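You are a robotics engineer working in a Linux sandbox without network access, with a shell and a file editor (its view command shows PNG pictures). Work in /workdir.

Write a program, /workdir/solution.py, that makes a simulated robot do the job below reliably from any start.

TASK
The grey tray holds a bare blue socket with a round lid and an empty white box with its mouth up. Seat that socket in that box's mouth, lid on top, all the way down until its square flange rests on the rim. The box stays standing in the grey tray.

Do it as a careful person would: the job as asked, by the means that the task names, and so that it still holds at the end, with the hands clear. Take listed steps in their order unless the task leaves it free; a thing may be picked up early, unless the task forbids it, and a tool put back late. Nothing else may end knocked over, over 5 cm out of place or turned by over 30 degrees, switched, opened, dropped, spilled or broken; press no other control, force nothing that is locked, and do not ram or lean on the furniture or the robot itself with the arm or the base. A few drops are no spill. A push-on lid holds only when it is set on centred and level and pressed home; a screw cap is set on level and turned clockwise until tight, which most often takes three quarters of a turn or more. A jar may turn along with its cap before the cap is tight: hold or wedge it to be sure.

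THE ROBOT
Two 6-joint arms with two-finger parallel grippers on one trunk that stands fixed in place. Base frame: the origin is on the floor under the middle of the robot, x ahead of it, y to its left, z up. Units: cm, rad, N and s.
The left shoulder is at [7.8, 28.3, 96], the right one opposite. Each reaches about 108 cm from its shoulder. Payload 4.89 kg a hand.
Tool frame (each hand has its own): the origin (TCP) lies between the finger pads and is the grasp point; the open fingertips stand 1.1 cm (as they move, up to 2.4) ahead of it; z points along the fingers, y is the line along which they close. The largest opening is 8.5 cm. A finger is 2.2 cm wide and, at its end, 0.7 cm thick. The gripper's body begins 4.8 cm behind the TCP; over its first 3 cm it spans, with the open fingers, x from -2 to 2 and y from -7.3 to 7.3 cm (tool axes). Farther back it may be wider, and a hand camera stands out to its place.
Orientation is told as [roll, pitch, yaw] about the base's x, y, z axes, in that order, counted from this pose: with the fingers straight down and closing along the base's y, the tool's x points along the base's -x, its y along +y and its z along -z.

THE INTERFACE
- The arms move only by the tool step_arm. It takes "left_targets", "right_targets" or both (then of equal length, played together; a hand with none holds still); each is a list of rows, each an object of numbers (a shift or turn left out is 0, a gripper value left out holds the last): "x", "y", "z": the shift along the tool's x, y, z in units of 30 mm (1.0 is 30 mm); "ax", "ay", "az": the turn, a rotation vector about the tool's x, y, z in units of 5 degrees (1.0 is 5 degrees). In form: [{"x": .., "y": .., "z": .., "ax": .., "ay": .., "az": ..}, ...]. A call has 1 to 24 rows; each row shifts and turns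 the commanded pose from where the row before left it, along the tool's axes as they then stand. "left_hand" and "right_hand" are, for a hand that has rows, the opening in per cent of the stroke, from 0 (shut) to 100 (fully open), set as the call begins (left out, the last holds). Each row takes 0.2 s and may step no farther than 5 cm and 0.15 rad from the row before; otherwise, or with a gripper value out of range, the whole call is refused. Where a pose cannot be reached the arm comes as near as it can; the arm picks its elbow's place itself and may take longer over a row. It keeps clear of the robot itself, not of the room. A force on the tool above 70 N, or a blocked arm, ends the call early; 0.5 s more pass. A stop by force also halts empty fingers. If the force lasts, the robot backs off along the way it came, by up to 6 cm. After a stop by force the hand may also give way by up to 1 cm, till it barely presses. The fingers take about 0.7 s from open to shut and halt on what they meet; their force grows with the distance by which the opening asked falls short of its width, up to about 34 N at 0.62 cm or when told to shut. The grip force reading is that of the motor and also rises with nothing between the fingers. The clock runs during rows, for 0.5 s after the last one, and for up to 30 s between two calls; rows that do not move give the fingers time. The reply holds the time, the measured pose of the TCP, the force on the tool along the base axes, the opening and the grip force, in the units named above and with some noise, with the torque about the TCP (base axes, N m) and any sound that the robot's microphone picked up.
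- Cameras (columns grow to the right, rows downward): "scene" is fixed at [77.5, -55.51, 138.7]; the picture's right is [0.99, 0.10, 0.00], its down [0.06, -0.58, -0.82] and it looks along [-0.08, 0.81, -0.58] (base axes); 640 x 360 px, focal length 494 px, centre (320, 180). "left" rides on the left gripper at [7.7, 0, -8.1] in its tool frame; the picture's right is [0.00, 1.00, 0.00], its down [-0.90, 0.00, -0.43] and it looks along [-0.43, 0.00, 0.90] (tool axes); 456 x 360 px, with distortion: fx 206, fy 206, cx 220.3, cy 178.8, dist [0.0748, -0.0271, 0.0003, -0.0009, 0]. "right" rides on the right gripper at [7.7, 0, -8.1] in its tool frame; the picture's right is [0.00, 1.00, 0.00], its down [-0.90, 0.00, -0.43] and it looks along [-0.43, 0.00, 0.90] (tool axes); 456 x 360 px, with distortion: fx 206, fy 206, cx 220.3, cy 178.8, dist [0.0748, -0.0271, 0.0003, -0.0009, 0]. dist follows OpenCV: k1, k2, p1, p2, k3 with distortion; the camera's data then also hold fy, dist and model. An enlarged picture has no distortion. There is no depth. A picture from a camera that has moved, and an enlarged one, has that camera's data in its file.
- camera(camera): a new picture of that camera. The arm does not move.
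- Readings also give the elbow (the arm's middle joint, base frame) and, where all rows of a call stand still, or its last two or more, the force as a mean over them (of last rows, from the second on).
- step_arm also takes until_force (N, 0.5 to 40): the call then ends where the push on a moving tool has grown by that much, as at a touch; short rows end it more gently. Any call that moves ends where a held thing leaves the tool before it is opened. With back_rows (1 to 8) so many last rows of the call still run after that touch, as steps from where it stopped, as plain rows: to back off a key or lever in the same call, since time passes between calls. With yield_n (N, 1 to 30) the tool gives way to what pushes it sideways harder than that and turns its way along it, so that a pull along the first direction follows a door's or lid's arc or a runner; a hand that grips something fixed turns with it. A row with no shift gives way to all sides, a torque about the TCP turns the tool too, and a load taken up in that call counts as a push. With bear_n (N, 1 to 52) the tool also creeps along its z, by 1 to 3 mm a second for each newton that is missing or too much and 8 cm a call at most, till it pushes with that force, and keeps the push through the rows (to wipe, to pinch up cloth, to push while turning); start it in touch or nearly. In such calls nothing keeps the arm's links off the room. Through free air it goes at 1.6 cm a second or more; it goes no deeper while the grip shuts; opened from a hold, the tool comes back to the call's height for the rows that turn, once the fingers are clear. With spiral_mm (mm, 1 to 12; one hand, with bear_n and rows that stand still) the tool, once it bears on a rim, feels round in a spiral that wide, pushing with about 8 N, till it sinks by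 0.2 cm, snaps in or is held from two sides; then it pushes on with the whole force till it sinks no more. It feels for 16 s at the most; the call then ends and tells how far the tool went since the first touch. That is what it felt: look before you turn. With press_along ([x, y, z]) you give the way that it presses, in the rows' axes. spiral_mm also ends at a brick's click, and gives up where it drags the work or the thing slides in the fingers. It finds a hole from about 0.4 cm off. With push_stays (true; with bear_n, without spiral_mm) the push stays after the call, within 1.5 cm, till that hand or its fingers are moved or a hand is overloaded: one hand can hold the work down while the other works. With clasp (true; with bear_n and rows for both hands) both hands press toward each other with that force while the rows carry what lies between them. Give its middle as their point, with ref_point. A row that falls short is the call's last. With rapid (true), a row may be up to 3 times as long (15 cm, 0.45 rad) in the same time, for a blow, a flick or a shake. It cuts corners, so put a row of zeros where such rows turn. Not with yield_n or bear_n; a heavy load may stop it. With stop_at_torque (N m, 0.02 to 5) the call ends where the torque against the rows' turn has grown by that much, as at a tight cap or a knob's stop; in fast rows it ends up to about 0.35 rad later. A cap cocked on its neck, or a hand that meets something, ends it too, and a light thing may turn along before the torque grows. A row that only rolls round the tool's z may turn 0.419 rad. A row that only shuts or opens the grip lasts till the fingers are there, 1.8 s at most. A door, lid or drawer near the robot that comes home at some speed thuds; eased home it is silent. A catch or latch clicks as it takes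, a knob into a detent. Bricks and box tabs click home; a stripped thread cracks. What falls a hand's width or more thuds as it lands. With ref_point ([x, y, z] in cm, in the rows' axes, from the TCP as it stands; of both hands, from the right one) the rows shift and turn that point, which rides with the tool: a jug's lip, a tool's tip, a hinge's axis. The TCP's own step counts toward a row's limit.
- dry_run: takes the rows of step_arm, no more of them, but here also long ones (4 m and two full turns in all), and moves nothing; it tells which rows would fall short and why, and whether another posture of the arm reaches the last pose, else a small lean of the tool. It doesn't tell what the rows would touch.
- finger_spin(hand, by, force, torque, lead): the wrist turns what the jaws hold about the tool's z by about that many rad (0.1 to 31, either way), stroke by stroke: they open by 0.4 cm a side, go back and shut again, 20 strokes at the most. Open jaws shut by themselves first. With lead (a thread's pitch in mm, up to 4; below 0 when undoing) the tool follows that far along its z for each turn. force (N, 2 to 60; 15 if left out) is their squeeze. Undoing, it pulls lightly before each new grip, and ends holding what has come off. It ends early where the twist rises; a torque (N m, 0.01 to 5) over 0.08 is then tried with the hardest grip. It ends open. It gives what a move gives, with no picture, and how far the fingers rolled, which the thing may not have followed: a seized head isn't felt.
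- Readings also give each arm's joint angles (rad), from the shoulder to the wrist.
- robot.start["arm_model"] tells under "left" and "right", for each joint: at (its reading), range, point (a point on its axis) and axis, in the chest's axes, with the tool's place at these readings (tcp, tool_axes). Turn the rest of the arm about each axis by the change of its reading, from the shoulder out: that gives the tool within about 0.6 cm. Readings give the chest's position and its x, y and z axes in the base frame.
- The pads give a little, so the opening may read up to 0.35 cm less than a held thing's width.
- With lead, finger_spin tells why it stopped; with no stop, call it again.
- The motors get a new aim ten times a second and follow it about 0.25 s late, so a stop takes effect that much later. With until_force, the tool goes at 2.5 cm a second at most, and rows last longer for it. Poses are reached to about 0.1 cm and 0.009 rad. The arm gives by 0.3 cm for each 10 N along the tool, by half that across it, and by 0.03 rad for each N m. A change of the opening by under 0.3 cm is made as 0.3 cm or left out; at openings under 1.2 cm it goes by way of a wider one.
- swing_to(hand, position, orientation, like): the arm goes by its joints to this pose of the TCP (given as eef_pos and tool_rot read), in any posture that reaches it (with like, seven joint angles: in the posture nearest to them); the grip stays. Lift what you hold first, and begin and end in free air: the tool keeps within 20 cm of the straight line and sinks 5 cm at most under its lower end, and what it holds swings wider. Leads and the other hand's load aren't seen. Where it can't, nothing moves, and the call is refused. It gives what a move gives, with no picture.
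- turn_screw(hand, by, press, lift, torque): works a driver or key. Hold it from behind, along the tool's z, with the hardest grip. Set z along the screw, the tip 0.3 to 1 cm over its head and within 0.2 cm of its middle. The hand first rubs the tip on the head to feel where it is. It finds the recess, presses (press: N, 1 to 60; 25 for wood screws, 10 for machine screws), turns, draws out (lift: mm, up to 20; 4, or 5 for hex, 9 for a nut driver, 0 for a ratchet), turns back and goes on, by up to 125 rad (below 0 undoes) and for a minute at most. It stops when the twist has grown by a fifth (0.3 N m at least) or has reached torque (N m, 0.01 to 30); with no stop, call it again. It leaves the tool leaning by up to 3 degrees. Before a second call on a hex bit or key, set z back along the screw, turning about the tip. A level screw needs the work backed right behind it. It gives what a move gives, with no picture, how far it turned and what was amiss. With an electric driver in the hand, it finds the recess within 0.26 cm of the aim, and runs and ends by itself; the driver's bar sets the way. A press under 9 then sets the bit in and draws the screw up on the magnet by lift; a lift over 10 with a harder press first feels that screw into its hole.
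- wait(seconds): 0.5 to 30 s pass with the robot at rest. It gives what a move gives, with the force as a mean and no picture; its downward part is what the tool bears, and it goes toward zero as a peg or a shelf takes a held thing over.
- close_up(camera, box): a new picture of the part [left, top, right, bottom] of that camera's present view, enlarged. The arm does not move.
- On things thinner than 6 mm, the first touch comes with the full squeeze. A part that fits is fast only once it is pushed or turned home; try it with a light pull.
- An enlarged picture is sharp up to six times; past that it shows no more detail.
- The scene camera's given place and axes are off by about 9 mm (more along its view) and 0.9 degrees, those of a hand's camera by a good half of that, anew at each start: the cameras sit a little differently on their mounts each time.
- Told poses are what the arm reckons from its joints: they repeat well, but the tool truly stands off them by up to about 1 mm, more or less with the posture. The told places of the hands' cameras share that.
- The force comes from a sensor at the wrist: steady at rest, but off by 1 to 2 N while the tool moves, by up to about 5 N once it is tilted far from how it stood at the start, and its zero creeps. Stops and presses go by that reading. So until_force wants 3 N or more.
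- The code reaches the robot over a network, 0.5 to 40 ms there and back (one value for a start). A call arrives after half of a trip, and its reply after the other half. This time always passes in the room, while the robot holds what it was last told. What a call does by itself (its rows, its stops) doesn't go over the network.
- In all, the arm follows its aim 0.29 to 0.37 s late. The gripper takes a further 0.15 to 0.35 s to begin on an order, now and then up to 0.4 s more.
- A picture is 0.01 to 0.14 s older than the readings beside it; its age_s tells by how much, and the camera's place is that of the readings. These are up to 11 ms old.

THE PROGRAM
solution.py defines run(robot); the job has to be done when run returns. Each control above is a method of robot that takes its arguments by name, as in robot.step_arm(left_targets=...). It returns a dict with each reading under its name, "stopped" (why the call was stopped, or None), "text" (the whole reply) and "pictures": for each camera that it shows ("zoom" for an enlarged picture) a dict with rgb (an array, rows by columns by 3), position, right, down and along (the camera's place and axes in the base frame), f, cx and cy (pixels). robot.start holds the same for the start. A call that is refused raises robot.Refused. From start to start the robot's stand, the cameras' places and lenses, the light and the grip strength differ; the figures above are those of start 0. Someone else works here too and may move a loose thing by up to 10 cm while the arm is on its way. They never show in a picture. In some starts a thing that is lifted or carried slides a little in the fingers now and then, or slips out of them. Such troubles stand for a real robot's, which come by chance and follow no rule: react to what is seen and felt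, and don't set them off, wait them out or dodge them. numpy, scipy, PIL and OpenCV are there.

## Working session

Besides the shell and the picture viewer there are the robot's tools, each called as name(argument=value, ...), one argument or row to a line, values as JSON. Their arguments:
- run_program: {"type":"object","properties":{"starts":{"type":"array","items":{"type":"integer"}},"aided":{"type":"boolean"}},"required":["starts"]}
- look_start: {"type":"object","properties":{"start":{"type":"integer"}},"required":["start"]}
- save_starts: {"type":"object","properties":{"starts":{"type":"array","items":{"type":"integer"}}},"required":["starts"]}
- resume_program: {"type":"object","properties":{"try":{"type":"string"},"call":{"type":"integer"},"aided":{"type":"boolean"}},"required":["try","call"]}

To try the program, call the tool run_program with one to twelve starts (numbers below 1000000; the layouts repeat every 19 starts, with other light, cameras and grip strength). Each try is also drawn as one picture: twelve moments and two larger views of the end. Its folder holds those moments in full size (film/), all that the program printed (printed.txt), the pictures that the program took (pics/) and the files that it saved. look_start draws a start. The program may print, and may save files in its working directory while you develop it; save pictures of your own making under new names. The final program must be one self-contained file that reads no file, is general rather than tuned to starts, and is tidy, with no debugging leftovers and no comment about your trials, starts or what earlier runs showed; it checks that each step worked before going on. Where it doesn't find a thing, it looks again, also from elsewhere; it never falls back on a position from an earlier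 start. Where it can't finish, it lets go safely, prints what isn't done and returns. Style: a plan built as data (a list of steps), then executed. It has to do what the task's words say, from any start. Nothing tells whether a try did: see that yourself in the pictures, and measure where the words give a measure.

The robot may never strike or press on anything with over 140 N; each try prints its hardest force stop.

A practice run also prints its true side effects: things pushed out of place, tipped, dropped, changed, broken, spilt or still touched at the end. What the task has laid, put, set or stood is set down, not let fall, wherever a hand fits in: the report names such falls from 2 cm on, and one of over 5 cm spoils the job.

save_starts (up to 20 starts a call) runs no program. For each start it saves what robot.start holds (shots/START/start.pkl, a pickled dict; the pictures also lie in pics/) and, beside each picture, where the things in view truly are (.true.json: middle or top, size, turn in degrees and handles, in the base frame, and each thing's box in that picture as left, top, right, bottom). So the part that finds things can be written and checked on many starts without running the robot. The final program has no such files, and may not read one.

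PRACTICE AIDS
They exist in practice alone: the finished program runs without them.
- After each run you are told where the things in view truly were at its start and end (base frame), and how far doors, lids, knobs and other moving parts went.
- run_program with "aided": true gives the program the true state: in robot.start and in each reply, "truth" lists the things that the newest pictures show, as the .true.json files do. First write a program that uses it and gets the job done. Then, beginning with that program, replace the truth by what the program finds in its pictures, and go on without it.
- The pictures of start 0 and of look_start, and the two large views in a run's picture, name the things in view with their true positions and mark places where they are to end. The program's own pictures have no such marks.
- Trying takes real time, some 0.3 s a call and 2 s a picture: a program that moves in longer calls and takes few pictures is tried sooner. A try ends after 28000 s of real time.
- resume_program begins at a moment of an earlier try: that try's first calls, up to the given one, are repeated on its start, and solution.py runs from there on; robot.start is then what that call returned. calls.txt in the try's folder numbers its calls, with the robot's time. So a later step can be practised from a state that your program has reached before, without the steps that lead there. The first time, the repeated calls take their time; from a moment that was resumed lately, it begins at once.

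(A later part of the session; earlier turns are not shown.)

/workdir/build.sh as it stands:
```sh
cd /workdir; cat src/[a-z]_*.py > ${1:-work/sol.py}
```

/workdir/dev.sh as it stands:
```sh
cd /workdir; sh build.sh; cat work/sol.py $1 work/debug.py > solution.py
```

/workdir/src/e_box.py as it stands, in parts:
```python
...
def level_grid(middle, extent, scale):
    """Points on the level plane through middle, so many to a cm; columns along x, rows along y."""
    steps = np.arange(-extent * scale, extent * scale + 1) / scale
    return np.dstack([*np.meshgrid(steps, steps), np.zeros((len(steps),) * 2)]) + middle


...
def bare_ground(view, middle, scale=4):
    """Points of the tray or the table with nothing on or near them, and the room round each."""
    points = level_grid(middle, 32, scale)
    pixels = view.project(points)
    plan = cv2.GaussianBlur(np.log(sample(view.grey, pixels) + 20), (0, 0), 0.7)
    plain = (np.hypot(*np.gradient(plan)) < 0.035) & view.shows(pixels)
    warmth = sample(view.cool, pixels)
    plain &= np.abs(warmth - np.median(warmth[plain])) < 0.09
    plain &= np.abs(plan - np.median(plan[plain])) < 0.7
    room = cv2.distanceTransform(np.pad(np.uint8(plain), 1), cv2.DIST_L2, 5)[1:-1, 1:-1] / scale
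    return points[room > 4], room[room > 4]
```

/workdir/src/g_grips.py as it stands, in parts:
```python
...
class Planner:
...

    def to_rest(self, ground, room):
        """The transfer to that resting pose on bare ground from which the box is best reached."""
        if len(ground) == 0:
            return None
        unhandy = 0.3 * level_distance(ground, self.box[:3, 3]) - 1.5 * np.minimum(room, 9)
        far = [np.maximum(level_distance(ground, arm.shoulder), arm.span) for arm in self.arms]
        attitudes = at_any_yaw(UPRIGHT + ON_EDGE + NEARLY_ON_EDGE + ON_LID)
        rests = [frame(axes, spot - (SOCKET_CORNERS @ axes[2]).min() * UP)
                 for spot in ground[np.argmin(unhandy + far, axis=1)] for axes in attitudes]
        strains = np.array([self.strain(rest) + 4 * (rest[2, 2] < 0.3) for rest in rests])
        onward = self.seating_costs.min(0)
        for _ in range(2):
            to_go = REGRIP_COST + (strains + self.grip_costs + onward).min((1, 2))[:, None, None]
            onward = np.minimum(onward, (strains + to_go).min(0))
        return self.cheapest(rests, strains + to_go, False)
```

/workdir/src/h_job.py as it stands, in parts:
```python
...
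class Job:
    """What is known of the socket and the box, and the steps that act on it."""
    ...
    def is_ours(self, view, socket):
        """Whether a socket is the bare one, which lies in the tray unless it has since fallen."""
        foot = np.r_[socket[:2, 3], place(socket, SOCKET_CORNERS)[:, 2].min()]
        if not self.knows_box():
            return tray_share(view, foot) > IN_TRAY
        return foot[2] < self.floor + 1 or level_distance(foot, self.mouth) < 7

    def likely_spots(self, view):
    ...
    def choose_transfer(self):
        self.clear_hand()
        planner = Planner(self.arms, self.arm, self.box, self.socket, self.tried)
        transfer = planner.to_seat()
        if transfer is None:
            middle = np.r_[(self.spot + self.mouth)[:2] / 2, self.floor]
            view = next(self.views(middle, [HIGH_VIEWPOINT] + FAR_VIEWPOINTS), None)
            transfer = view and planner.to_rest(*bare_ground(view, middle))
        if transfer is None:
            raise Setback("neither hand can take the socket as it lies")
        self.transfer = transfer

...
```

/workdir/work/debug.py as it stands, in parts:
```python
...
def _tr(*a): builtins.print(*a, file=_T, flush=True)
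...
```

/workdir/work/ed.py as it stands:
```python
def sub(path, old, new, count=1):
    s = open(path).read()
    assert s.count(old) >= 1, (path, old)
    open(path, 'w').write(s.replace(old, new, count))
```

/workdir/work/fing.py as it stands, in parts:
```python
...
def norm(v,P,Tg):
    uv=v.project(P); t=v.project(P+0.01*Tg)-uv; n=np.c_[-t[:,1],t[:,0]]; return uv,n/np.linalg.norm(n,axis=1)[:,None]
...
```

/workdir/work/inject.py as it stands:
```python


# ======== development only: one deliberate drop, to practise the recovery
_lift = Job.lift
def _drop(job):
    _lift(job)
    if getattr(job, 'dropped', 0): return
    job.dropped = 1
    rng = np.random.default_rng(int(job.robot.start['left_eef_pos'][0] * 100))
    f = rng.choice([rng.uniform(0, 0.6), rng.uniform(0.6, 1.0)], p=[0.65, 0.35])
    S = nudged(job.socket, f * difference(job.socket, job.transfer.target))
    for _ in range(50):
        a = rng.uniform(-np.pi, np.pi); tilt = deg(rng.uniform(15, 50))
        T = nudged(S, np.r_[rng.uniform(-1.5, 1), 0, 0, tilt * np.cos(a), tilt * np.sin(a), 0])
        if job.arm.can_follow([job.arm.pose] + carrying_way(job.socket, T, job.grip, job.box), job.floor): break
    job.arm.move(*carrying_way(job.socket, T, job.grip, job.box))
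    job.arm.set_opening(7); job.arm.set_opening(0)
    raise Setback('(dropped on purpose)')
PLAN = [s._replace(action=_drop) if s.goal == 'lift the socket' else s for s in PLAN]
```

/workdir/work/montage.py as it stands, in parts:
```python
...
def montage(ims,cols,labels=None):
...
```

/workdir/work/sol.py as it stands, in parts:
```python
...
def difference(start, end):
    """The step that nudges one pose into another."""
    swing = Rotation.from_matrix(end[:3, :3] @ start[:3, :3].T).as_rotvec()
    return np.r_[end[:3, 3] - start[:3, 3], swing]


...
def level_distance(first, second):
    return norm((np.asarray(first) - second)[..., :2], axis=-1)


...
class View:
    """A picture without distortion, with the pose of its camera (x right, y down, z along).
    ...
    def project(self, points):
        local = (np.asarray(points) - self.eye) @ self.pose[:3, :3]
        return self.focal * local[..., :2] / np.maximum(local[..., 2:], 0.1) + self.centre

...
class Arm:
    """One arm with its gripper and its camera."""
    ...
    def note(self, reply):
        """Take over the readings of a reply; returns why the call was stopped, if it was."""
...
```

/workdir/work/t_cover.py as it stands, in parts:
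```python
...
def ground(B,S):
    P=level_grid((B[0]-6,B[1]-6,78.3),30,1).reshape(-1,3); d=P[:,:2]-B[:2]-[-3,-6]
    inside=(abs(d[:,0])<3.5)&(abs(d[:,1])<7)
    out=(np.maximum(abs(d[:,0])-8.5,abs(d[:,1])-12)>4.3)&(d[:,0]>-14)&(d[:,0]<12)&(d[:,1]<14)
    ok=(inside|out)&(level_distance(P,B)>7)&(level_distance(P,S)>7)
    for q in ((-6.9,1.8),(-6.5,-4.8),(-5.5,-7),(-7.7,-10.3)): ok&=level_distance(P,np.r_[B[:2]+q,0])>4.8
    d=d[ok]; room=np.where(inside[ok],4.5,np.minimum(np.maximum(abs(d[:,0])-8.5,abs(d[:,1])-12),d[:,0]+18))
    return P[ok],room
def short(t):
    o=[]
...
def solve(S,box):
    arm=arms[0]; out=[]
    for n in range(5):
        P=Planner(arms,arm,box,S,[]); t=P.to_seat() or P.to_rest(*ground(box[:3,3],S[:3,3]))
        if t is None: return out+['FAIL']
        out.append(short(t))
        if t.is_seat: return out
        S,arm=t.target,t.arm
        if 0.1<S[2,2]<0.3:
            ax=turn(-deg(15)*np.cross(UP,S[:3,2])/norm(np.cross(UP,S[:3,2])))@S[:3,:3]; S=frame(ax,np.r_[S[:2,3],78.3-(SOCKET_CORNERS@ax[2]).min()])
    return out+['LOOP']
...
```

run_program(
  starts=[60,61,62,63,76,77,95,96],
)

```text
start 60: the program ran to its end; ended at 104 s after 74 calls; force stops 0; side effects: none; picture: runs/016_start60/film.png
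truly, at the start (base frame, cm): lidded socket middle [93.1, -1.6, 80.1], turned -90.0 degrees; socket box mouth top [93.0, 10.4, 80.1], turned -90.0 degrees; cable gland middle [86.1, 12.2, 79.2], turned 125.0 degrees
truly, at the end (base frame, cm): lidded socket middle [93.0, 10.4, 81.9], turned 0.0 degrees; socket box mouth top [93.0, 10.4, 80.1], turned -90.0 degrees
truly, parts that move: socket lid turns from 0 (shut) to 115 (open) degrees: -0 at the start, -0 to -0 on the way, -0 at the end; socket lid turns from 0 (shut) to 115 (open) degrees: -0 at the start, -0 to -0 on the way, -0 at the end; gasket carton right flap turns from -90 (shut) to 0 (open) degrees: 0 at the start, 0 to 0 on the way, 0 at the end; socket lid turns from 0 (shut) to 115 (open) degrees: -0 at the start, -0 to -0 on the way, -0 at the end; gasket carton front flap turns from -90 (shut) to 8 (open) degrees: 8 at the start, 8 to 8 on the way, 8 at the end; socket lid turns from 0 (shut) to 115 (open) degrees: -0 at the start, -0 to -0 on the way, -0 at the end; socket lid turns from 0 (shut) to 115 (open) degrees: -0 at the start, -0 to -0 on the way, -0 at the end; socket lid turns from 0 (shut) to 115 (open) degrees: -0 at the start, -0 to -0 on the way, -0 at the end
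approach the socket: the socket is no longer where it was
lift the socket: (dropped on purpose)
The socket is seated in the box.

start 61: the program ran to its end; ended at 143 s after 95 calls; force stops 0; side effects: none; picture: runs/016_start61/film.png
truly, at the start (base frame, cm): lidded socket middle [98.1, -11.6, 80.1], turned -90.0 degrees; socket box mouth top [98.0, 0.4, 80.1], turned -90.0 degrees
truly, at the end (base frame, cm): lidded socket middle [98.0, 0.5, 81.9], turned 0.0 degrees; socket box mouth top [98.0, 0.4, 80.1], turned -90.0 degrees
truly, parts that move: socket lid turns from 0 (shut) to 115 (open) degrees: -0 at the start, -0 to -0 on the way, -0 at the end; socket lid turns from 0 (shut) to 115 (open) degrees: -0 at the start, -0 to -0 on the way, -0 at the end; gasket carton right flap turns from -90 (shut) to 0 (open) degrees: 0 at the start, 0 to 0 on the way, 0 at the end; gasket carton front flap turns from -90 (shut) to 8 (open) degrees: 8 at the start, 8 to 8 on the way, 8 at the end; socket lid turns from 0 (shut) to 115 (open) degrees: -0 at the start, -0 to -0 on the way, -0 at the end; socket lid turns from 0 (shut) to 115 (open) degrees: -0 at the start, -0 to -0 on the way, -0 at the end; socket lid turns from 0 (shut) to 115 (open) degrees: -0 at the start, -0 to -0 on the way, -0 at the end; socket lid turns from 0 (shut) to 115 (open) degrees: -0 at the start, -0 to -0 on the way, -0 at the end
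lift the socket: (dropped on purpose)
check the box: the right hand's move ended early (stopped in row 11 (right hand): the held thing left the tool; the commanded pose is now the measured one)
The socket is seated in the box.

start 62: the program ran to its end; ended at 92 s after 70 calls; force stops 0; side effects: none; picture: runs/016_start62/film.png
truly, at the start (base frame, cm): lidded socket middle [98.1, -6.6, 80.1], turned -90.0 degrees; socket box mouth top [98.0, 5.4, 80.1], turned -90.0 degrees; cable gland middle [91.1, 7.2, 79.2], turned 125.0 degrees
truly, at the end (base frame, cm): lidded socket middle [98.0, 5.4, 81.9], turned -90.0 degrees; socket box mouth top [98.0, 5.4, 80.1], turned -90.0 degrees
truly, parts that move: socket lid turns from 0 (shut) to 115 (open) degrees: -0 at the start, -0 to -0 on the way, -0 at the end; socket lid turns from 0 (shut) to 115 (open) degrees: -0 at the start, -0 to -0 on the way, -0 at the end; gasket carton right flap turns from -90 (shut) to 0 (open) degrees: 0 at the start, 0 to 0 on the way, 0 at the end; socket lid turns from 0 (shut) to 115 (open) degrees: -0 at the start, -0 to -0 on the way, -0 at the end; gasket carton front flap turns from -90 (shut) to 8 (open) degrees: 8 at the start, 8 to 8 on the way, 8 at the end; socket lid turns from 0 (shut) to 115 (open) degrees: -0 at the start, -0 to -0 on the way, -0 at the end; socket lid turns from 0 (shut) to 115 (open) degrees: -0 at the start, -0 to -0 on the way, -0 at the end; socket lid turns from 0 (shut) to 115 (open) degrees: -0 at the start, -0 to -0 on the way, -0 at the end
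approach the socket: the socket is no longer where it was
lift the socket: (dropped on purpose)
The socket is seated in the box.

start 63: the program ran to its end; ended at 87 s after 58 calls; force stops 0; side effects: none; picture: runs/016_start63/film.png
truly, at the start (base frame, cm): lidded socket middle [98.1, -11.6, 80.1], turned -90.0 degrees; socket box mouth top [98.0, 0.4, 80.1], turned -90.0 degrees
truly, at the end (base frame, cm): lidded socket middle [98.1, 0.4, 81.9], turned -90.0 degrees; socket box mouth top [98.0, 0.4, 80.1], turned -90.0 degrees
truly, parts that move: socket lid turns from 0 (shut) to 115 (open) degrees: -0 at the start, -0 to -0 on the way, -0 at the end; socket lid turns from 0 (shut) to 115 (open) degrees: -0 at the start, -0 to -0 on the way, -0 at the end; gasket carton right flap turns from -90 (shut) to 0 (open) degrees: 0 at the start, 0 to 0 on the way, 0 at the end; gasket carton front flap turns from -90 (shut) to 8 (open) degrees: 8 at the start, 8 to 8 on the way, 8 at the end; socket lid turns from 0 (shut) to 115 (open) degrees: -0 at the start, -0 to -0 on the way, -0 at the end; socket lid turns from 0 (shut) to 115 (open) degrees: -0 at the start, -0 to -0 on the way, -0 at the end; gasket carton back flap turns from -90 (shut) to 0 (open) degrees: -1.6 at the start, -1.6 to -1.6 on the way, -1.6 at the end; socket lid turns from 0 (shut) to 115 (open) degrees: -0 at the start, -0 to -0 on the way, -0 at the end
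lift the socket: (dropped on purpose)
find the socket: the left hand's move ended early (stopped in row 3 (left hand): the held thing left the tool; the commanded pose is now the measured one)
The socket is seated in the box.

start 76: the program ran to its end; ended at 406 s after 321 calls; force stops 0; side effects: socket on the floor; picture: runs/016_start76/film.png
truly, at the start (base frame, cm): lidded socket middle [93.1, -1.6, 80.1], turned -90.0 degrees; socket box mouth top [93.0, 10.4, 80.1], turned -90.0 degrees
truly, at the end (base frame, cm): lidded socket middle [35.8, -5.8, 2.0], turned 6.0 degrees; socket box mouth top [93.0, 10.3, 80.1], turned -90.0 degrees
truly, parts that move: socket lid turns from 0 (shut) to 115 (open) degrees: -0 at the start, -0 to -0 on the way, -0 at the end; socket lid turns from 0 (shut) to 115 (open) degrees: -0 at the start, -0 to -0 on the way, -0 at the end; gasket carton right flap turns from -90 (shut) to 0 (open) degrees: 0 at the start, 0 to 0 on the way, 0 at the end; gasket carton front flap turns from -90 (shut) to 8 (open) degrees: 8 at the start, 8 to 8 on the way, 8 at the end; socket lid turns from 0 (shut) to 115 (open) degrees: -0 at the start, -0 to -0 on the way, -0 at the end; socket lid turns from 0 (shut) to 115 (open) degrees: -0 at the start, -0 to -0 on the way, -0 at the end; socket lid turns from 0 (shut) to 115 (open) degrees: -0 at the start, -0 to -0 on the way, -0 at the end; socket lid turns from 0 (shut) to 115 (open) degrees: -0 at the start, -0 to -0 on the way, -0 at the end
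lift the socket: the right hand's move ended early (stopped in row 6 (right hand): the held thing left the tool; the commanded pose is now the measured one)
lift the socket: the right hand's move ended early (stopped in row 6 (right hand): the held thing left the tool; the commanded pose is now the measured one)
lift the socket: (dropped on purpose)
carry the socket: the right hand's move ended early (stopped in row 7 (right hand): the held thing left the tool; the commanded pose is now the measured one)
carry the socket: the right hand's move ended early (stopped in row 15 (right hand): the held thing left the tool; the commanded pose is now the measured one)
check the seat: the socket is not seated yet
lift the socket: the right hand's move ended early (stopped in row 6 (right hand): the held thing left the tool; the commanded pose is now the measured one)
find the socket: the socket is not in sight
find the socket: the socket is not in sight
choose a grip: neither hand can take the socket as it lies
find the socket: the socket is not in sight
find the socket: the socket is not in sight
find the socket: the socket is not in sight
find the socket: the socket is not in sight
find the socket: the socket is not in sight
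find the socket: the socket is not in sight
find the socket: the socket is not in sight
find the socket: the socket is not in sight
find the socket: the socket is not in sight
find the socket: the socket is not in sight
find the socket: the socket is not in sight
Not done: find the socket, find the box, choose a grip, approach the socket, reach round the socket, grip the socket, lift the socket, check the box, carry the socket, lower the socket, let go, check the seat, withdraw the hand.

start 77: the program ran to its end; ended at 139 s after 93 calls; force stops 0; side effects: none; picture: runs/016_start77/film.png
truly, at the start (base frame, cm): lidded socket middle [98.1, -11.6, 80.1], turned -90.0 degrees; socket box mouth top [98.0, 0.4, 80.1], turned -90.0 degrees
truly, at the end (base frame, cm): lidded socket middle [97.9, 0.5, 81.9], turned 90.0 degrees; socket box mouth top [98.0, 0.4, 80.1], turned -90.0 degrees
truly, parts that move: socket lid turns from 0 (shut) to 115 (open) degrees: -0 at the start, -0 to -0 on the way, -0 at the end; gasket carton front flap turns from -90 (shut) to 8 (open) degrees: 8 at the start, 8 to 8 on the way, 8 at the end; gasket carton right flap turns from -90 (shut) to 0 (open) degrees: 0 at the start, 0 to 0 on the way, 0 at the end; socket lid turns from 0 (shut) to 115 (open) degrees: -0 at the start, -0 to -0 on the way, -0 at the end; socket lid turns from 0 (shut) to 115 (open) degrees: -0 at the start, -0 to -0 on the way, -0 at the end; socket lid turns from 0 (shut) to 115 (open) degrees: -0 at the start, -0 to -0 on the way, -0 at the end; socket lid turns from 0 (shut) to 115 (open) degrees: -0 at the start, -0 to -0 on the way, -0 at the end; socket lid turns from 0 (shut) to 115 (open) degrees: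 -0 at the start, -0 to -0 on the way, -0 at the end
lift the socket: (dropped on purpose)
check the seat: the socket is not seated yet
The socket is seated in the box.

start 95: the program ran to its end; ended at 99 s after 70 calls; force stops 0; side effects: none; picture: runs/016_start95/film.png
truly, at the start (base frame, cm): lidded socket middle [93.1, -1.6, 80.1], turned -90.0 degrees; socket box mouth top [93.0, 10.4, 80.1], turned -90.0 degrees; cable gland middle [86.1, 12.2, 79.2], turned 125.0 degrees
truly, at the end (base frame, cm): lidded socket middle [92.8, 10.4, 81.9], turned -180.0 degrees; socket box mouth top [92.9, 10.5, 80.1], turned -90.0 degrees
truly, parts that move: socket lid turns from 0 (shut) to 115 (open) degrees: -0 at the start, -0 to -0 on the way, -0 at the end; socket lid turns from 0 (shut) to 115 (open) degrees: -0 at the start, -0 to -0 on the way, -0 at the end; gasket carton right flap turns from -90 (shut) to 0 (open) degrees: 0 at the start, 0 to 0 on the way, 0 at the end; socket lid turns from 0 (shut) to 115 (open) degrees: -0 at the start, -0 to -0 on the way, -0 at the end; gasket carton front flap turns from -90 (shut) to 8 (open) degrees: 8 at the start, 8 to 8 on the way, 8 at the end; socket lid turns from 0 (shut) to 115 (open) degrees: -0 at the start, -0 to -0 on the way, -0 at the end; socket lid turns from 0 (shut) to 115 (open) degrees: -0 at the start, -0 to -0 on the way, -0 at the end; socket lid turns from 0 (shut) to 115 (open) degrees: -0 at the start, -0 to -0 on the way, -0 at the end
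approach the socket: the socket is no longer where it was
lift the socket: (dropped on purpose)
The socket is seated in the box.

start 96: the program ran to its end; ended at 145 s after 93 calls; force stops 0; side effects: none; picture: runs/016_start96/film.png
truly, at the start (base frame, cm): lidded socket middle [98.1, -11.6, 80.1], turned -90.0 degrees; socket box mouth top [98.0, 0.4, 80.1], turned -90.0 degrees; cable gland middle [91.1, 2.2, 79.2], turned 125.0 degrees
truly, at the end (base frame, cm): lidded socket middle [98.1, 1.3, 81.9], turned -5.0 degrees; socket box mouth top [98.1, 1.2, 80.1], turned -96.0 degrees
truly, parts that move: socket lid turns from 0 (shut) to 115 (open) degrees: -0 at the start, -0 to -0 on the way, -0 at the end; gasket carton front flap turns from -90 (shut) to 8 (open) degrees: 8 at the start, 8 to 8 on the way, 8 at the end; gasket carton right flap turns from -90 (shut) to 0 (open) degrees: 0 at the start, 0 to 0 on the way, 0 at the end; socket lid turns from 0 (shut) to 115 (open) degrees: -0 at the start, -0 to -0 on the way, -0 at the end; socket lid turns from 0 (shut) to 115 (open) degrees: -0 at the start, -0 to -0 on the way, -0 at the end; socket lid turns from 0 (shut) to 115 (open) degrees: -0 at the start, -0 to -0 on the way, -0 at the end; socket lid turns from 0 (shut) to 115 (open) degrees: -0 at the start, -0 to -0 on the way, -0 at the end; socket lid turns from 0 (shut) to 115 (open) degrees: -0 at the start, -0 to -0 on the way, -0 at the end
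lift the socket: (dropped on purpose)
check the seat: the socket is not seated yet
The socket is seated in the box.
```

```bash
cd /workdir; grep '^==\|^!!\|stopped\|transfer' runs/016_start76/trace.txt | cut -c1-200 | head -80
```

```text
== find the tray (0.9s) S None B None
== find the socket (0.6s) S [93.08 -1.66 80.73] yaw -0.0 tilt 0.2 B None
== find the box (0.4s) S [93.08 -1.66 80.73] yaw -0.0 tilt 0.2 B [93.08 10.33 82.56] yaw -0.1 tilt 0.0
== choose a grip (0.7s) S [93.08 -1.66 80.73] yaw -0.0 tilt 0.2 B [93.08 10.33 82.56] yaw -0.1 tilt 0.0
   transfer right 4.4 5.4 cost 0.3 to [93.08 10.33 82.56] yaw -0.1 tilt 0.0 [array([ 9.7 , -2.81, 92.59]), array([ 3.03, -2.71, 94.72])] z [ 0.74 -0.06 -0.67] [ 0.74 -0.07 -0.67]
== approach the socket (0.1s) S [93.08 -1.72 80.75] yaw -0.0 tilt 0.3 B [93.08 10.33 82.56] yaw -0.1 tilt 0.0
== reach round the socket (0.0s) S [93.08 -1.72 80.75] yaw -0.0 tilt 0.3 B [93.08 10.33 82.56] yaw -0.1 tilt 0.0
== grip the socket (0.0s) S [93.08 -1.72 80.75] yaw -0.0 tilt 0.3 B [93.08 10.33 82.56] yaw -0.1 tilt 0.0
   21 step_arm right 6 {} t 26.9 [92.22, -1.66, 88.16] w 3.08 F [1.3, 0.2, 0.5] stopped in row 6 (right hand): the held thing left the tool; the commanded pose is now the measured one
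== lift the socket (0.1s) S [93.07 -1.73 80.77] yaw -0.0 tilt 0.1 B [93.08 10.33 82.56] yaw -0.1 tilt 0.0
!! lift the socket: the right hand's move ended early (stopped in row 6 (right hand): the held thing left the tool; the commanded pose is now the measured one)
== find the socket (1.3s) S [93.18 -4.94 80.61] yaw 5.9 tilt 67.7 B [93.08 10.33 82.56] yaw -0.1 tilt 0.0
== find the box (0.3s) S [93.18 -4.94 80.61] yaw 5.9 tilt 67.7 B [93.05 10.3  82.56] yaw -0.1 tilt 0.0
== choose a grip (0.0s) S [93.18 -4.94 80.61] yaw 5.9 tilt 67.7 B [93.05 10.3  82.56] yaw -0.1 tilt 0.0
   transfer right 5.5 6.5 cost 8.7 to [93.05 10.3  82.56] yaw 89.9 tilt 0.0 [array([  2.72,  -1.55, 104.18]), array([ 6.02, -2.97, 90.38])] z [ 0.12  0.22 -0.97] [ 0.82  0.14 -0.56]
== approach the socket (0.1s) S [93.27 -4.91 80.68] yaw 5.8 tilt 67.5 B [93.05 10.3  82.56] yaw -0.1 tilt 0.0
== reach round the socket (0.0s) S [93.27 -4.91 80.68] yaw 5.8 tilt 67.5 B [93.05 10.3  82.56] yaw -0.1 tilt 0.0
== grip the socket (0.0s) S [93.27 -4.91 80.68] yaw 5.8 tilt 67.5 B [93.05 10.3  82.56] yaw -0.1 tilt 0.0
   39 step_arm right 6 {} t 52.4 [93.27, -6.78, 87.13] w 4.45 F [0.5, -1.1, -0.8] stopped in row 6 (right hand): the held thing left the tool; the commanded pose is now the measured one
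== lift the socket (0.7s) S [93.29 -4.85 80.65] yaw 7.2 tilt 67.3 B [93.05 10.3  82.56] yaw -0.1 tilt 0.0
!! lift the socket: the right hand's move ended early (stopped in row 6 (right hand): the held thing left the tool; the commanded pose is now the measured one)
== find the socket (0.5s) S [94.69 -4.6  80.75] yaw 3.4 tilt 0.3 B [93.05 10.3  82.56] yaw -0.1 tilt 0.0
== find the box (0.3s) S [94.69 -4.6  80.75] yaw 3.4 tilt 0.3 B [93.08 10.31 82.55] yaw -0.1 tilt 0.0
== choose a grip (0.0s) S [94.69 -4.6  80.75] yaw 3.4 tilt 0.3 B [93.08 10.31 82.55] yaw -0.1 tilt 0.0
   transfer right 4.4 5.4 cost 0.3 to [93.08 10.31 82.55] yaw -0.1 tilt 0.0 [array([10.22, -2.9 , 92.48]), array([ 3.04, -2.71, 94.72])] z [ 0.74 -0.02 -0.67] [ 0.74 -0.07 -0.67]
== approach the socket (0.1s) S [94.7  -4.61 80.77] yaw 3.4 tilt 0.2 B [93.08 10.31 82.55] yaw -0.1 tilt 0.0
== reach round the socket (0.0s) S [94.7  -4.61 80.77] yaw 3.4 tilt 0.2 B [93.08 10.31 82.55] yaw -0.1 tilt 0.0
== grip the socket (0.0s) S [94.7  -4.61 80.77] yaw 3.4 tilt 0.2 B [93.08 10.31 82.55] yaw -0.1 tilt 0.0
== lift the socket (0.2s) S [94.73 -4.63 85.43] yaw 3.4 tilt 0.1 B [93.08 10.31 82.55] yaw -0.1 tilt 0.0
!! lift the socket: (dropped on purpose)
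== find the socket (1.2s) S [91.96 -4.77 80.56] yaw -31.0 tilt 67.8 B [93.08 10.31 82.55] yaw -0.1 tilt 0.0
== find the box (0.4s) S [91.96 -4.77 80.56] yaw -31.0 tilt 67.8 B [93.09 10.29 82.55] yaw -0.1 tilt 0.0
== choose a grip (0.0s) S [91.96 -4.77 80.56] yaw -31.0 tilt 67.8 B [93.09 10.29 82.55] yaw -0.1 tilt 0.0
   transfer right 5.5 6.5 cost 8.0 to [93.09 10.29 82.55] yaw 89.9 tilt 0.0 [array([  3.86,  -0.81, 104.66]), array([ 4.37, -2.84, 90.63])] z [ 0.1   0.18 -0.98] [ 0.83 -0.   -0.56]
== approach the socket (0.1s) S [92.01 -4.8  80.67] yaw -31.6 tilt 67.4 B [93.09 10.29 82.55] yaw -0.1 tilt 0.0
== reach round the socket (0.0s) S [92.01 -4.8  80.67] yaw -31.6 tilt 67.4 B [93.09 10.29 82.55] yaw -0.1 tilt 0.0
== grip the socket (0.0s) S [92.01 -4.8  80.67] yaw -31.6 tilt 67.4 B [93.09 10.29 82.55] yaw -0.1 tilt 0.0
== lift the socket (0.6s) S [92.02 -4.71 85.37] yaw -31.0 tilt 67.4 B [93.09 10.29 82.55] yaw -0.1 tilt 0.0
== check the box (0.1s) S [92.02 -4.71 85.37] yaw -31.0 tilt 67.4 B [93.17 10.27 82.55] yaw -0.2 tilt 0.0
   82 step_arm right 24 {} t 114.0 [91.6, -2.86, 87.75] w 0.0 F [0.4, -1.0, 0.6] stopped in row 7 (right hand): the held thing left the tool; the commanded pose is now the measured one
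== carry the socket (0.0s) S [92.02 -4.71 85.37] yaw -31.0 tilt 67.4 B [93.17 10.27 82.55] yaw -0.2 tilt 0.0
!! carry the socket: the right hand's move ended early (stopped in row 7 (right hand): the held thing left the tool; the commanded pose is now the measured one)
== find the socket (12.1s) S [ 90.69 -11.27  79.31] yaw 5.2 tilt 177.5 B [93.17 10.27 82.55] yaw -0.2 tilt 0.0
== find the box (0.3s) S [ 90.69 -11.27  79.31] yaw 5.2 tilt 177.5 B [93.04 10.28 82.55] yaw -0.1 tilt 0.0
== choose a grip (1.5s) S [ 90.69 -11.27  79.31] yaw 5.2 tilt 177.5 B [93.04 10.28 82.55] yaw -0.1 tilt 0.0
   transfer right 3.5 4.5 cost 3.0 to [ 82.11 -21.5   80.88] yaw 105.0 tilt 82.0 [array([16.02,  0.12, 94.66]), array([ 8.75,  0.83, 99.83])] z [ 0.62  0.08 -0.78] [-0.22  0.82 -0.53]
== approach the socket (0.1s) S [ 90.68 -11.25  79.49] yaw 5.2 tilt 179.7 B [93.04 10.28 82.55] yaw -0.1 tilt 0.0
== reach round the socket (0.0s) S [ 90.68 -11.25  79.49] yaw 5.2 tilt 179.7 B [93.04 10.28 82.55] yaw -0.1 tilt 0.0
== grip the socket (0.0s) S [ 90.68 -11.25  79.49] yaw 5.2 tilt 179.7 B [93.04 10.28 82.55] yaw -0.1 tilt 0.0
== lift the socket (0.1s) S [ 90.68 -11.22  84.4 ] yaw 5.0 tilt 179.5 B [93.04 10.28 82.55] yaw -0.1 tilt 0.0
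== check the box (0.0s) S [ 90.68 -11.22  84.4 ] yaw 5.0 tilt 179.5 B [93.04 10.28 82.55] yaw -0.1 tilt 0.0
   121 step_arm right 24 {} t 171.2 [86.15, -19.92, 87.94] w 0.0 F [1.2, 0.0, -0.4] stopped in row 15 (right hand): the held thing left the tool; the commanded pose is now the measured one
== carry the socket (0.0s) S [ 90.68 -11.22  84.4 ] yaw 5.0 tilt 179.5 B [93.04 10.28 82.55] yaw -0.1 tilt 0.0
!! carry the socket: the right hand's move ended early (stopped in row 15 (right hand): the held thing left the tool; the commanded pose is now the measured one)
== find the socket (1.1s) S [ 83.13 -13.8   79.42] yaw -26.7 tilt 179.0 B [93.04 10.28 82.55] yaw -0.1 tilt 0.0
== find the box (0.4s) S [ 83.13 -13.8   79.42] yaw -26.7 tilt 179.0 B [93.05 10.28 82.55] yaw -0.1 tilt 0.0
== choose a grip (1.2s) S [ 83.13 -13.8   79.42] yaw -26.7 tilt 179.0 B [93.05 10.28 82.55] yaw -0.1 tilt 0.0
   transfer right 3.5 4.5 cost 3.0 to [74.59  2.49 80.88] yaw 135.0 tilt 82.0 [array([20.18, -2.58, 88.63]), array([  3.7 ,  -2.29, 104.09])] z [ 0.73 -0.38 -0.57] [-0.47  0.47 -0.74]
== approach the socket (0.7s) S [ 83.15 -13.86  79.51] yaw -26.7 tilt 177.9 B [93.05 10.28 82.55] yaw -0.1 tilt 0.0
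== reach round the socket (0.0s) S [ 83.15 -13.86  79.51] yaw -26.7 tilt 177.9 B [93.05 10.28 82.55] yaw -0.1 tilt 0.0
== grip the socket (0.0s) S [ 83.15 -13.86  79.51] yaw -26.7 tilt 177.9 B [93.05 10.28 82.55] yaw -0.1 tilt 0.0
== lift the socket (1.3s) S [ 83.17 -13.82  84.5 ] yaw -26.6 tilt 178.5 B [93.05 10.28 82.55] yaw -0.1 tilt 0.0
== check the box (0.0s) S [ 83.17 -13.82  84.5 ] yaw -26.6 tilt 178.5 B [93.05 10.28 82.55] yaw -0.1 tilt 0.0
== carry the socket (0.7s) S [74.7   2.52 85.67] yaw 136.3 tilt 83.7 B [93.05 10.28 82.55] yaw -0.1 tilt 0.0
   150 step_arm right 2 {'until_force': 4} t 220.4 [76.37, 0.7, 81.28] w 3.6 F [0.7, -0.3, 0.0] stopped in row 2 (right hand): the force on the tool changed by as much as was asked; the commanded pose
== lower the socket (0.5s) S [74.58  2.57 80.69] yaw 134.4 tilt 82.3 B [93.05 10.28 82.55] yaw -0.1 tilt 0.0
== let go (0.0s) S [74.58  2.57 80.69] yaw 134.4 tilt 82.3 B [93.05 10.28 82.55] yaw -0.1 tilt 0.0
== check the seat (1.0s) S [74.86  2.74 80.31] yaw 134.6 tilt 66.3 B [93.05 10.28 82.55] yaw -0.1 tilt 0.0
!! check the seat: the socket is not seated yet
== find the box (0.4s) S [74.86  2.74 80.31] yaw 134.6 tilt 66.3 B [93.02 10.26 82.53] yaw -0.2 tilt 0.0
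== choose a grip (0.1s) S [74.86  2.74 80.31] yaw 134.6 tilt 66.3 B [93.02 10.26 82.53] yaw -0.2 tilt 0.0
   transfer right 4.4 5.4 cost 1.3 to [93.02 10.26 82.53] yaw 89.8 tilt 0.0 [array([ 14.87,   1.33, 103.86]), array([ 2.37,  2.2 , 93.75])] z [ 0.23 -0.03 -0.97] [ 0.15  0.82 -0.56]
== approach the socket (0.1s) S [74.87  2.62 80.36] yaw 135.0 tilt 66.8 B [93.02 10.26 82.53] yaw -0.2 tilt 0.0
== reach round the socket (0.0s) S [74.87  2.62 80.36] yaw 135.0 tilt 66.8 B [93.02 10.26 82.53] yaw -0.2 tilt 0.0
== grip the socket (0.0s) S [74.87  2.62 80.36] yaw 135.0 tilt 66.8 B [93.02 10.26 82.53] yaw -0.2 tilt 0.0
   169 step_arm right 6 {} t 252.2 [73.35, 3.89, 87.3] w 3.28 F [0.6, -0.2, -0.5] stopped in row 6 (right hand): the held thing left the tool; the commanded pose is now the measured one
== lift the socket (0.1s) S [74.85  2.56 80.37] yaw 134.0 tilt 66.6 B [93.02 10.26 82.53] yaw -0.2 tilt 0.0
!! lift the socket: the right hand's move ended early (stopped in row 6 (right hand): the held thing left the tool; the commanded pose is now the measured one)
== find the socket (0.2s) S [74.85  2.56 80.37] yaw 134.0 tilt 66.6 B [93.02 10.26 82.53] yaw -0.2 tilt 0.0
!! find the socket: the socket is not in sight
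```

View /workdir/runs/016_start76/film.png

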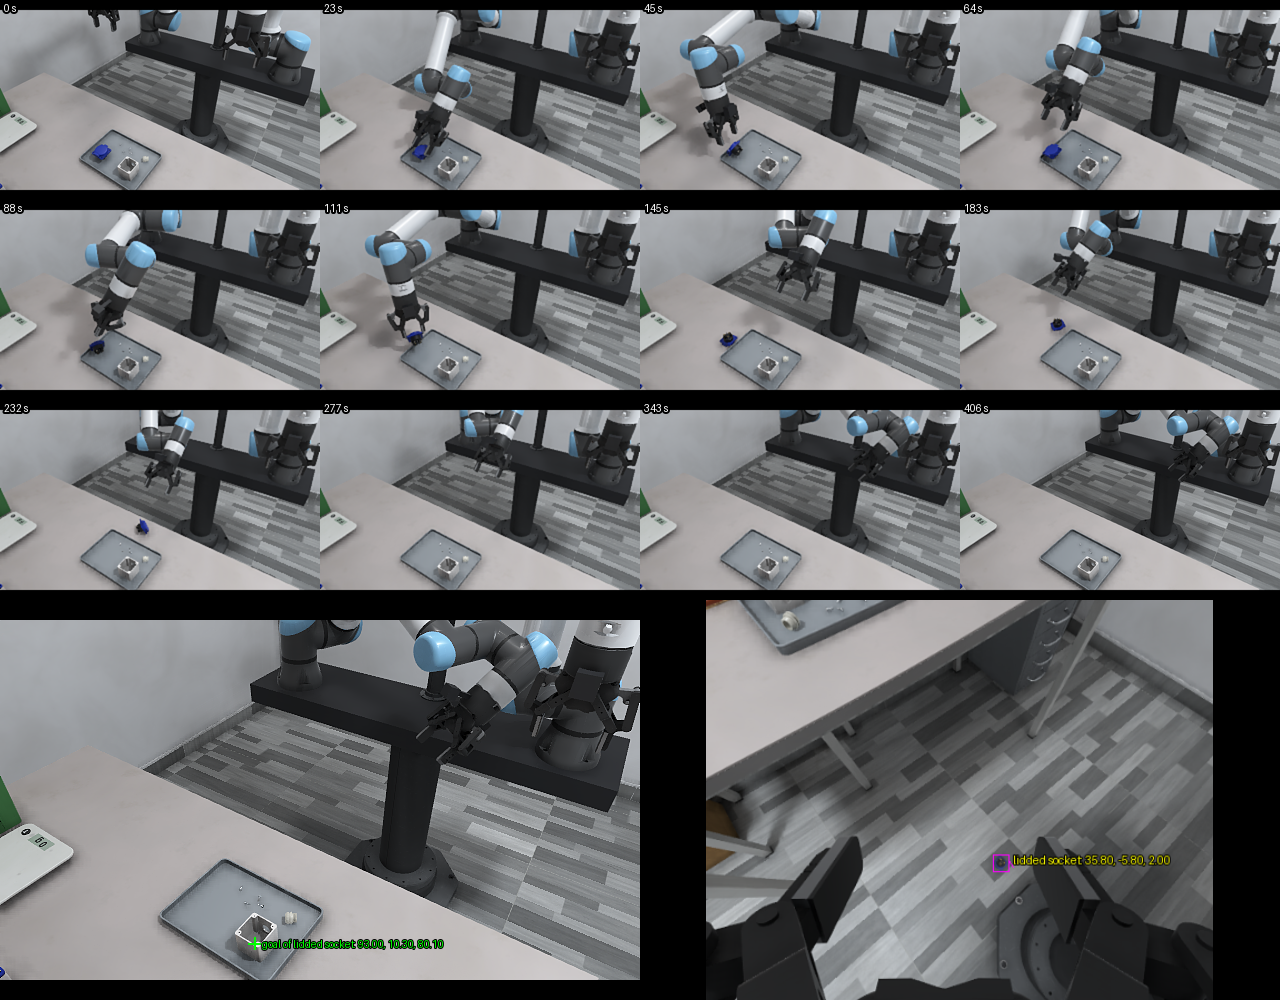

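```bash
cd /workdir; cat work/t_ground.py; for f in runs/*/trace.txt; do n=$(grep -c 'step_arm.*held thing left' $f); g=$(grep -c '== grip the socket' $f); [ $n -gt 0 ] && echo $f grips $g slips $n $(grep 'step_arm.*held thing left' $f | sed 's/.*step_arm [a-z]* \([0-9]*\) .* w \([0-9.]*\) F.*stopped in row \([0-9]*\).*/[\3of\1 w\2]/'); done; ls runs | wc -l
```

```text
from t_low import *
import glob
ims=[];lab=[]
for d in sum([glob.glob('runs/%s*'%p) for p in sys.argv[1:]],[]):
    s,log=pickle.load(open(d+'/log.pkl','rb'))
    class R: start=s
    arms={x:Arm(R,x) for x in ('right','left')}
    for k,(n,kw,r) in enumerate(log,1):
        if isinstance(r,str): continue
        if 'time_s' in r: [a.note(r) for a in arms.values()]
        if n=='camera' and kw['camera']!='scene' and arms[kw['camera']].pose[2,3]>104.5 and k>12:
            a=arms[kw['camera']]; v=View(r['pictures'][a.side]); mid=a.pose[:3,3]+22*a.pose[:3,2]*[1,1,0]/.743; mid[2]=78.3
            G,room=bare_ground(v,mid); im=np.uint8(v.rgb[...,::-1]).copy()
            for p,q in zip(v.project(G),room): im[int(p[1]),int(p[0])]=(0,255,0) if q>8 else (0,200,255)
            ims.append(im); lab.append(d[5:]+' '+a.side); break
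cv2.imwrite('work/m.png',montage(ims[:9],3,lab))
runs/011_start41/trace.txt grips 2 slips 1 [5of6 w2.6]
runs/013_start47/trace.txt grips 6 slips 3 [6of6 w3.29] [6of6 w3.33] [8of22 w0.0]
runs/014_start56/trace.txt grips 3 slips 1 [3of5 w0.0]
runs/015_start58/trace.txt grips 4 slips 1 [6of6 w2.15]
runs/016_start61/trace.txt grips 3 slips 1 [11of11 w2.73]
runs/016_start63/trace.txt grips 2 slips 1 [3of5 w0.0]
runs/016_start76/trace.txt grips 7 slips 5 [6of6 w3.08] [6of6 w4.45] [7of24 w0.0] [15of24 w0.0] [6of6 w3.28]
87
```

```bash
cd /workdir; python3 - <<'EOF'
import sys; sys.path.insert(0,'work')
from ed import sub
sub('src/e_box.py', '''    """Points of the tray or the table with nothing on or near them, and the room round each."""
    points = level_grid(middle, 32, scale)''', '''    """The points of the tray or the table that lie well away from things and from edges."""
    points = level_grid(middle, 40, scale)''')
sub('src/e_box.py', '''    return points[room > 4], room[room > 4]
''', '''    return points[room > np.clip(room.max() - 1, 4, 9)]
''')
sub('src/g_grips.py', '''    def to_rest(self, ground, room):''', '''    def to_rest(self, ground):''')
sub('src/g_grips.py', '''        unhandy = 0.3 * level_distance(ground, self.box[:3, 3]) - 1.5 * np.minimum(room, 9)
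        far = [np.maximum(level_distance(ground, arm.shoulder), arm.span) for arm in self.arms]
''', '''        unhandy = [np.maximum(level_distance(ground, arm.shoulder), arm.span)
                   + 0.3 * level_distance(ground, self.box[:3, 3]) for arm in self.arms]
''')
sub('src/g_grips.py', 'np.argmin(unhandy + far, axis=1)', 'np.argmin(unhandy, axis=1)')
sub('src/h_job.py', 'planner.to_rest(*bare_ground(view, middle))', 'planner.to_rest(bare_ground(view, middle))')
sub('src/h_job.py', '''        return foot[2] < self.floor + 1 or level_distance(foot, self.mouth) < 7
''', '''        return -3 < foot[2] - self.floor < (5 if level_distance(foot, self.mouth) < 7 else 1)
''')
sub('work/t_cover.py', "    return P[ok],room\n", "    return P[ok][room>9]\n")
sub('work/t_cover.py', "P.to_rest(*ground(", "P.to_rest(ground(")
sub('work/t_cover.py', "&(d[:,1]<14)", "&(d[:,1]<22)")
EOF
cat >> work/debug.py <<'EOF'
_mh = Job.measure_hold
def _mh2(job):
    old = job.grip.tool; _mh(job)
    d = difference(inv(old), inv(job.grip.tool)); _tr('      slide %.2f cm %.1f deg' % (norm(d[:3]), np.degrees(norm(d[3:]))))
Job.measure_hold = _mh2
EOF
cat > work/t_ground.py <<'EOF'
from t_low import *
import glob
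ims=[];lab=[]
for d in sorted(sum([glob.glob('runs/%s*'%p) for p in sys.argv[1:]],[])):
    s,log=pickle.load(open(d+'/log.pkl','rb'))
    class R: start=s
    arms={x:Arm(R,x) for x in ('right','left')}; n0=0
    for k,(n,kw,r) in enumerate(log,1):
        if isinstance(r,str): continue
        if 'time_s' in r: [a.note(r) for a in arms.values()]
        if n=='camera' and kw['camera']!='scene' and 105.6<arms[kw['camera']].pose[2,3]<107 and k>12 and n0<(4 if '76' in d else 1):
            a=arms[kw['camera']]; v=View(r['pictures'][a.side]); mid=a.pose[:3,3]+22*a.pose[:3,2]*[1,1,0]/.743; mid[2]=78.3
            G=bare_ground(v,mid); im=np.uint8(v.rgb[...,::-1]).copy(); n0+=1
            for p in v.project(G): im[int(p[1]),int(p[0])]=(0,255,0)
            sp=[]
            for b in arms.values():
                g=G[np.argmin(np.maximum(level_distance(G,b.shoulder),b.span)+.3*level_distance(G,mid))]; sp.append(g[:2].round()); cv2.circle(im,tuple(np.int32(v.project(g))),4,(0,0,255),-1)
            ims.append(im); lab.append(d[5:8]+d[14:]+' %s %s'%tuple(sp))
cv2.imwrite('work/m.png',montage(ims[:12],3,lab))
EOF
sh build.sh; python3 work/t_ground.py 015 016
```

```text
(no output)
```

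View /workdir/work/m.png

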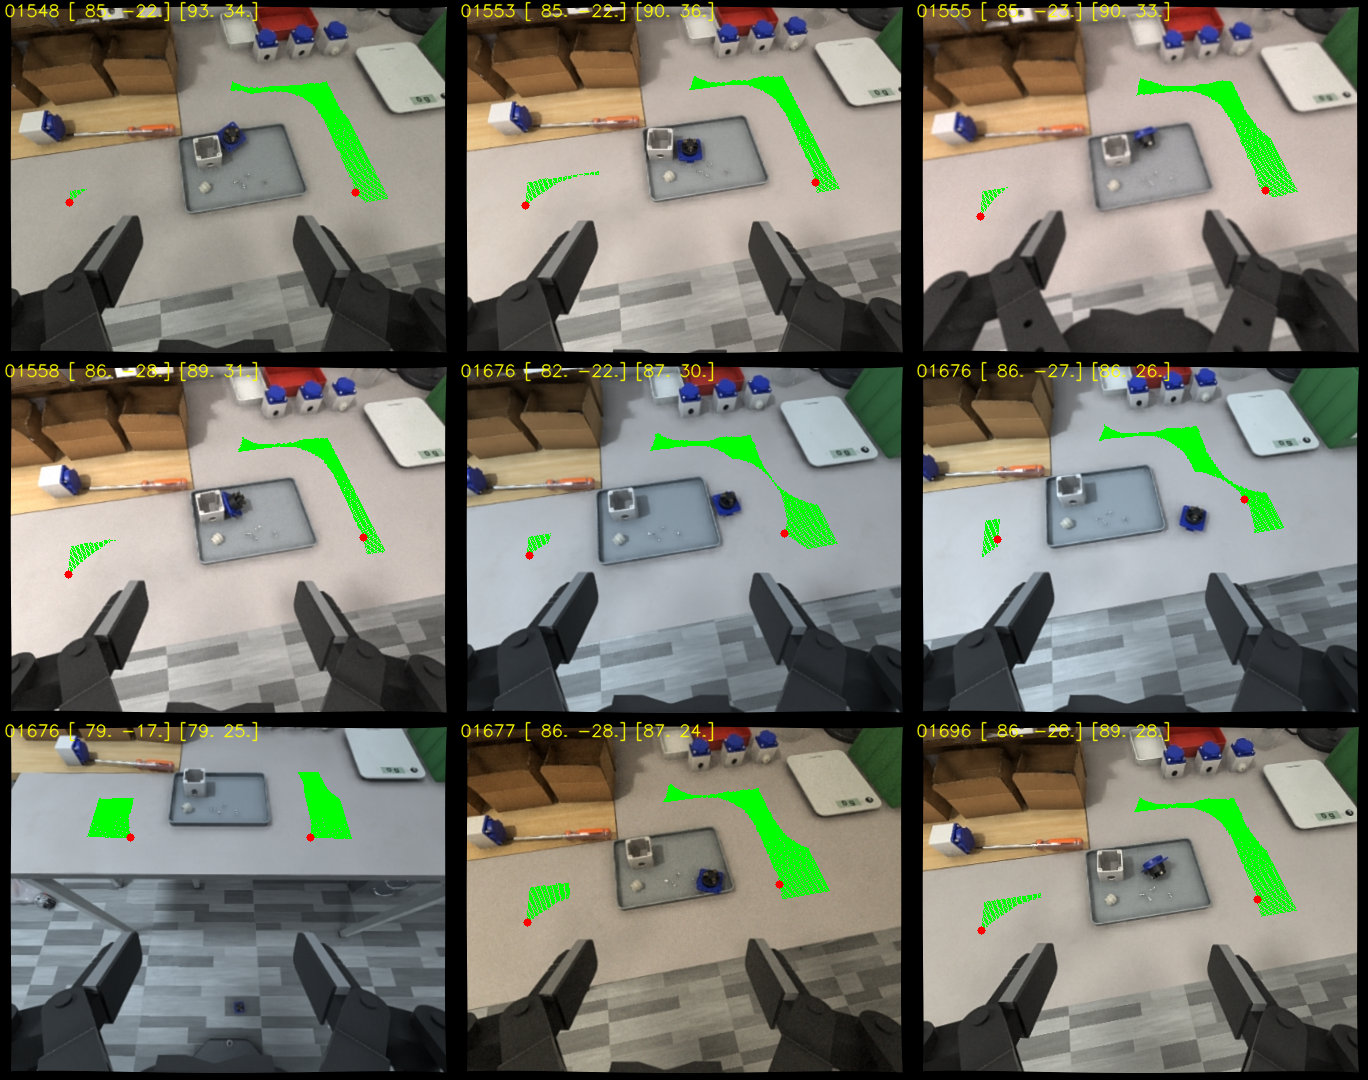

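```bash
cd /workdir; (timeout 500 python3 work/t_cover.py edge 90 4 > work/c1.txt &  timeout 500 python3 work/t_cover.py lid 45 4 > work/c2.txt; wait); grep -h 'FAIL\|LOOP\|fail\|w3.8' work/c1.txt work/c2.txt; sh dev.sh work/inject.py
```

```text
edge fail 0 of 90 [ 0 48 42]
lid fail 0 of 45 [ 0  0 43  2]
```

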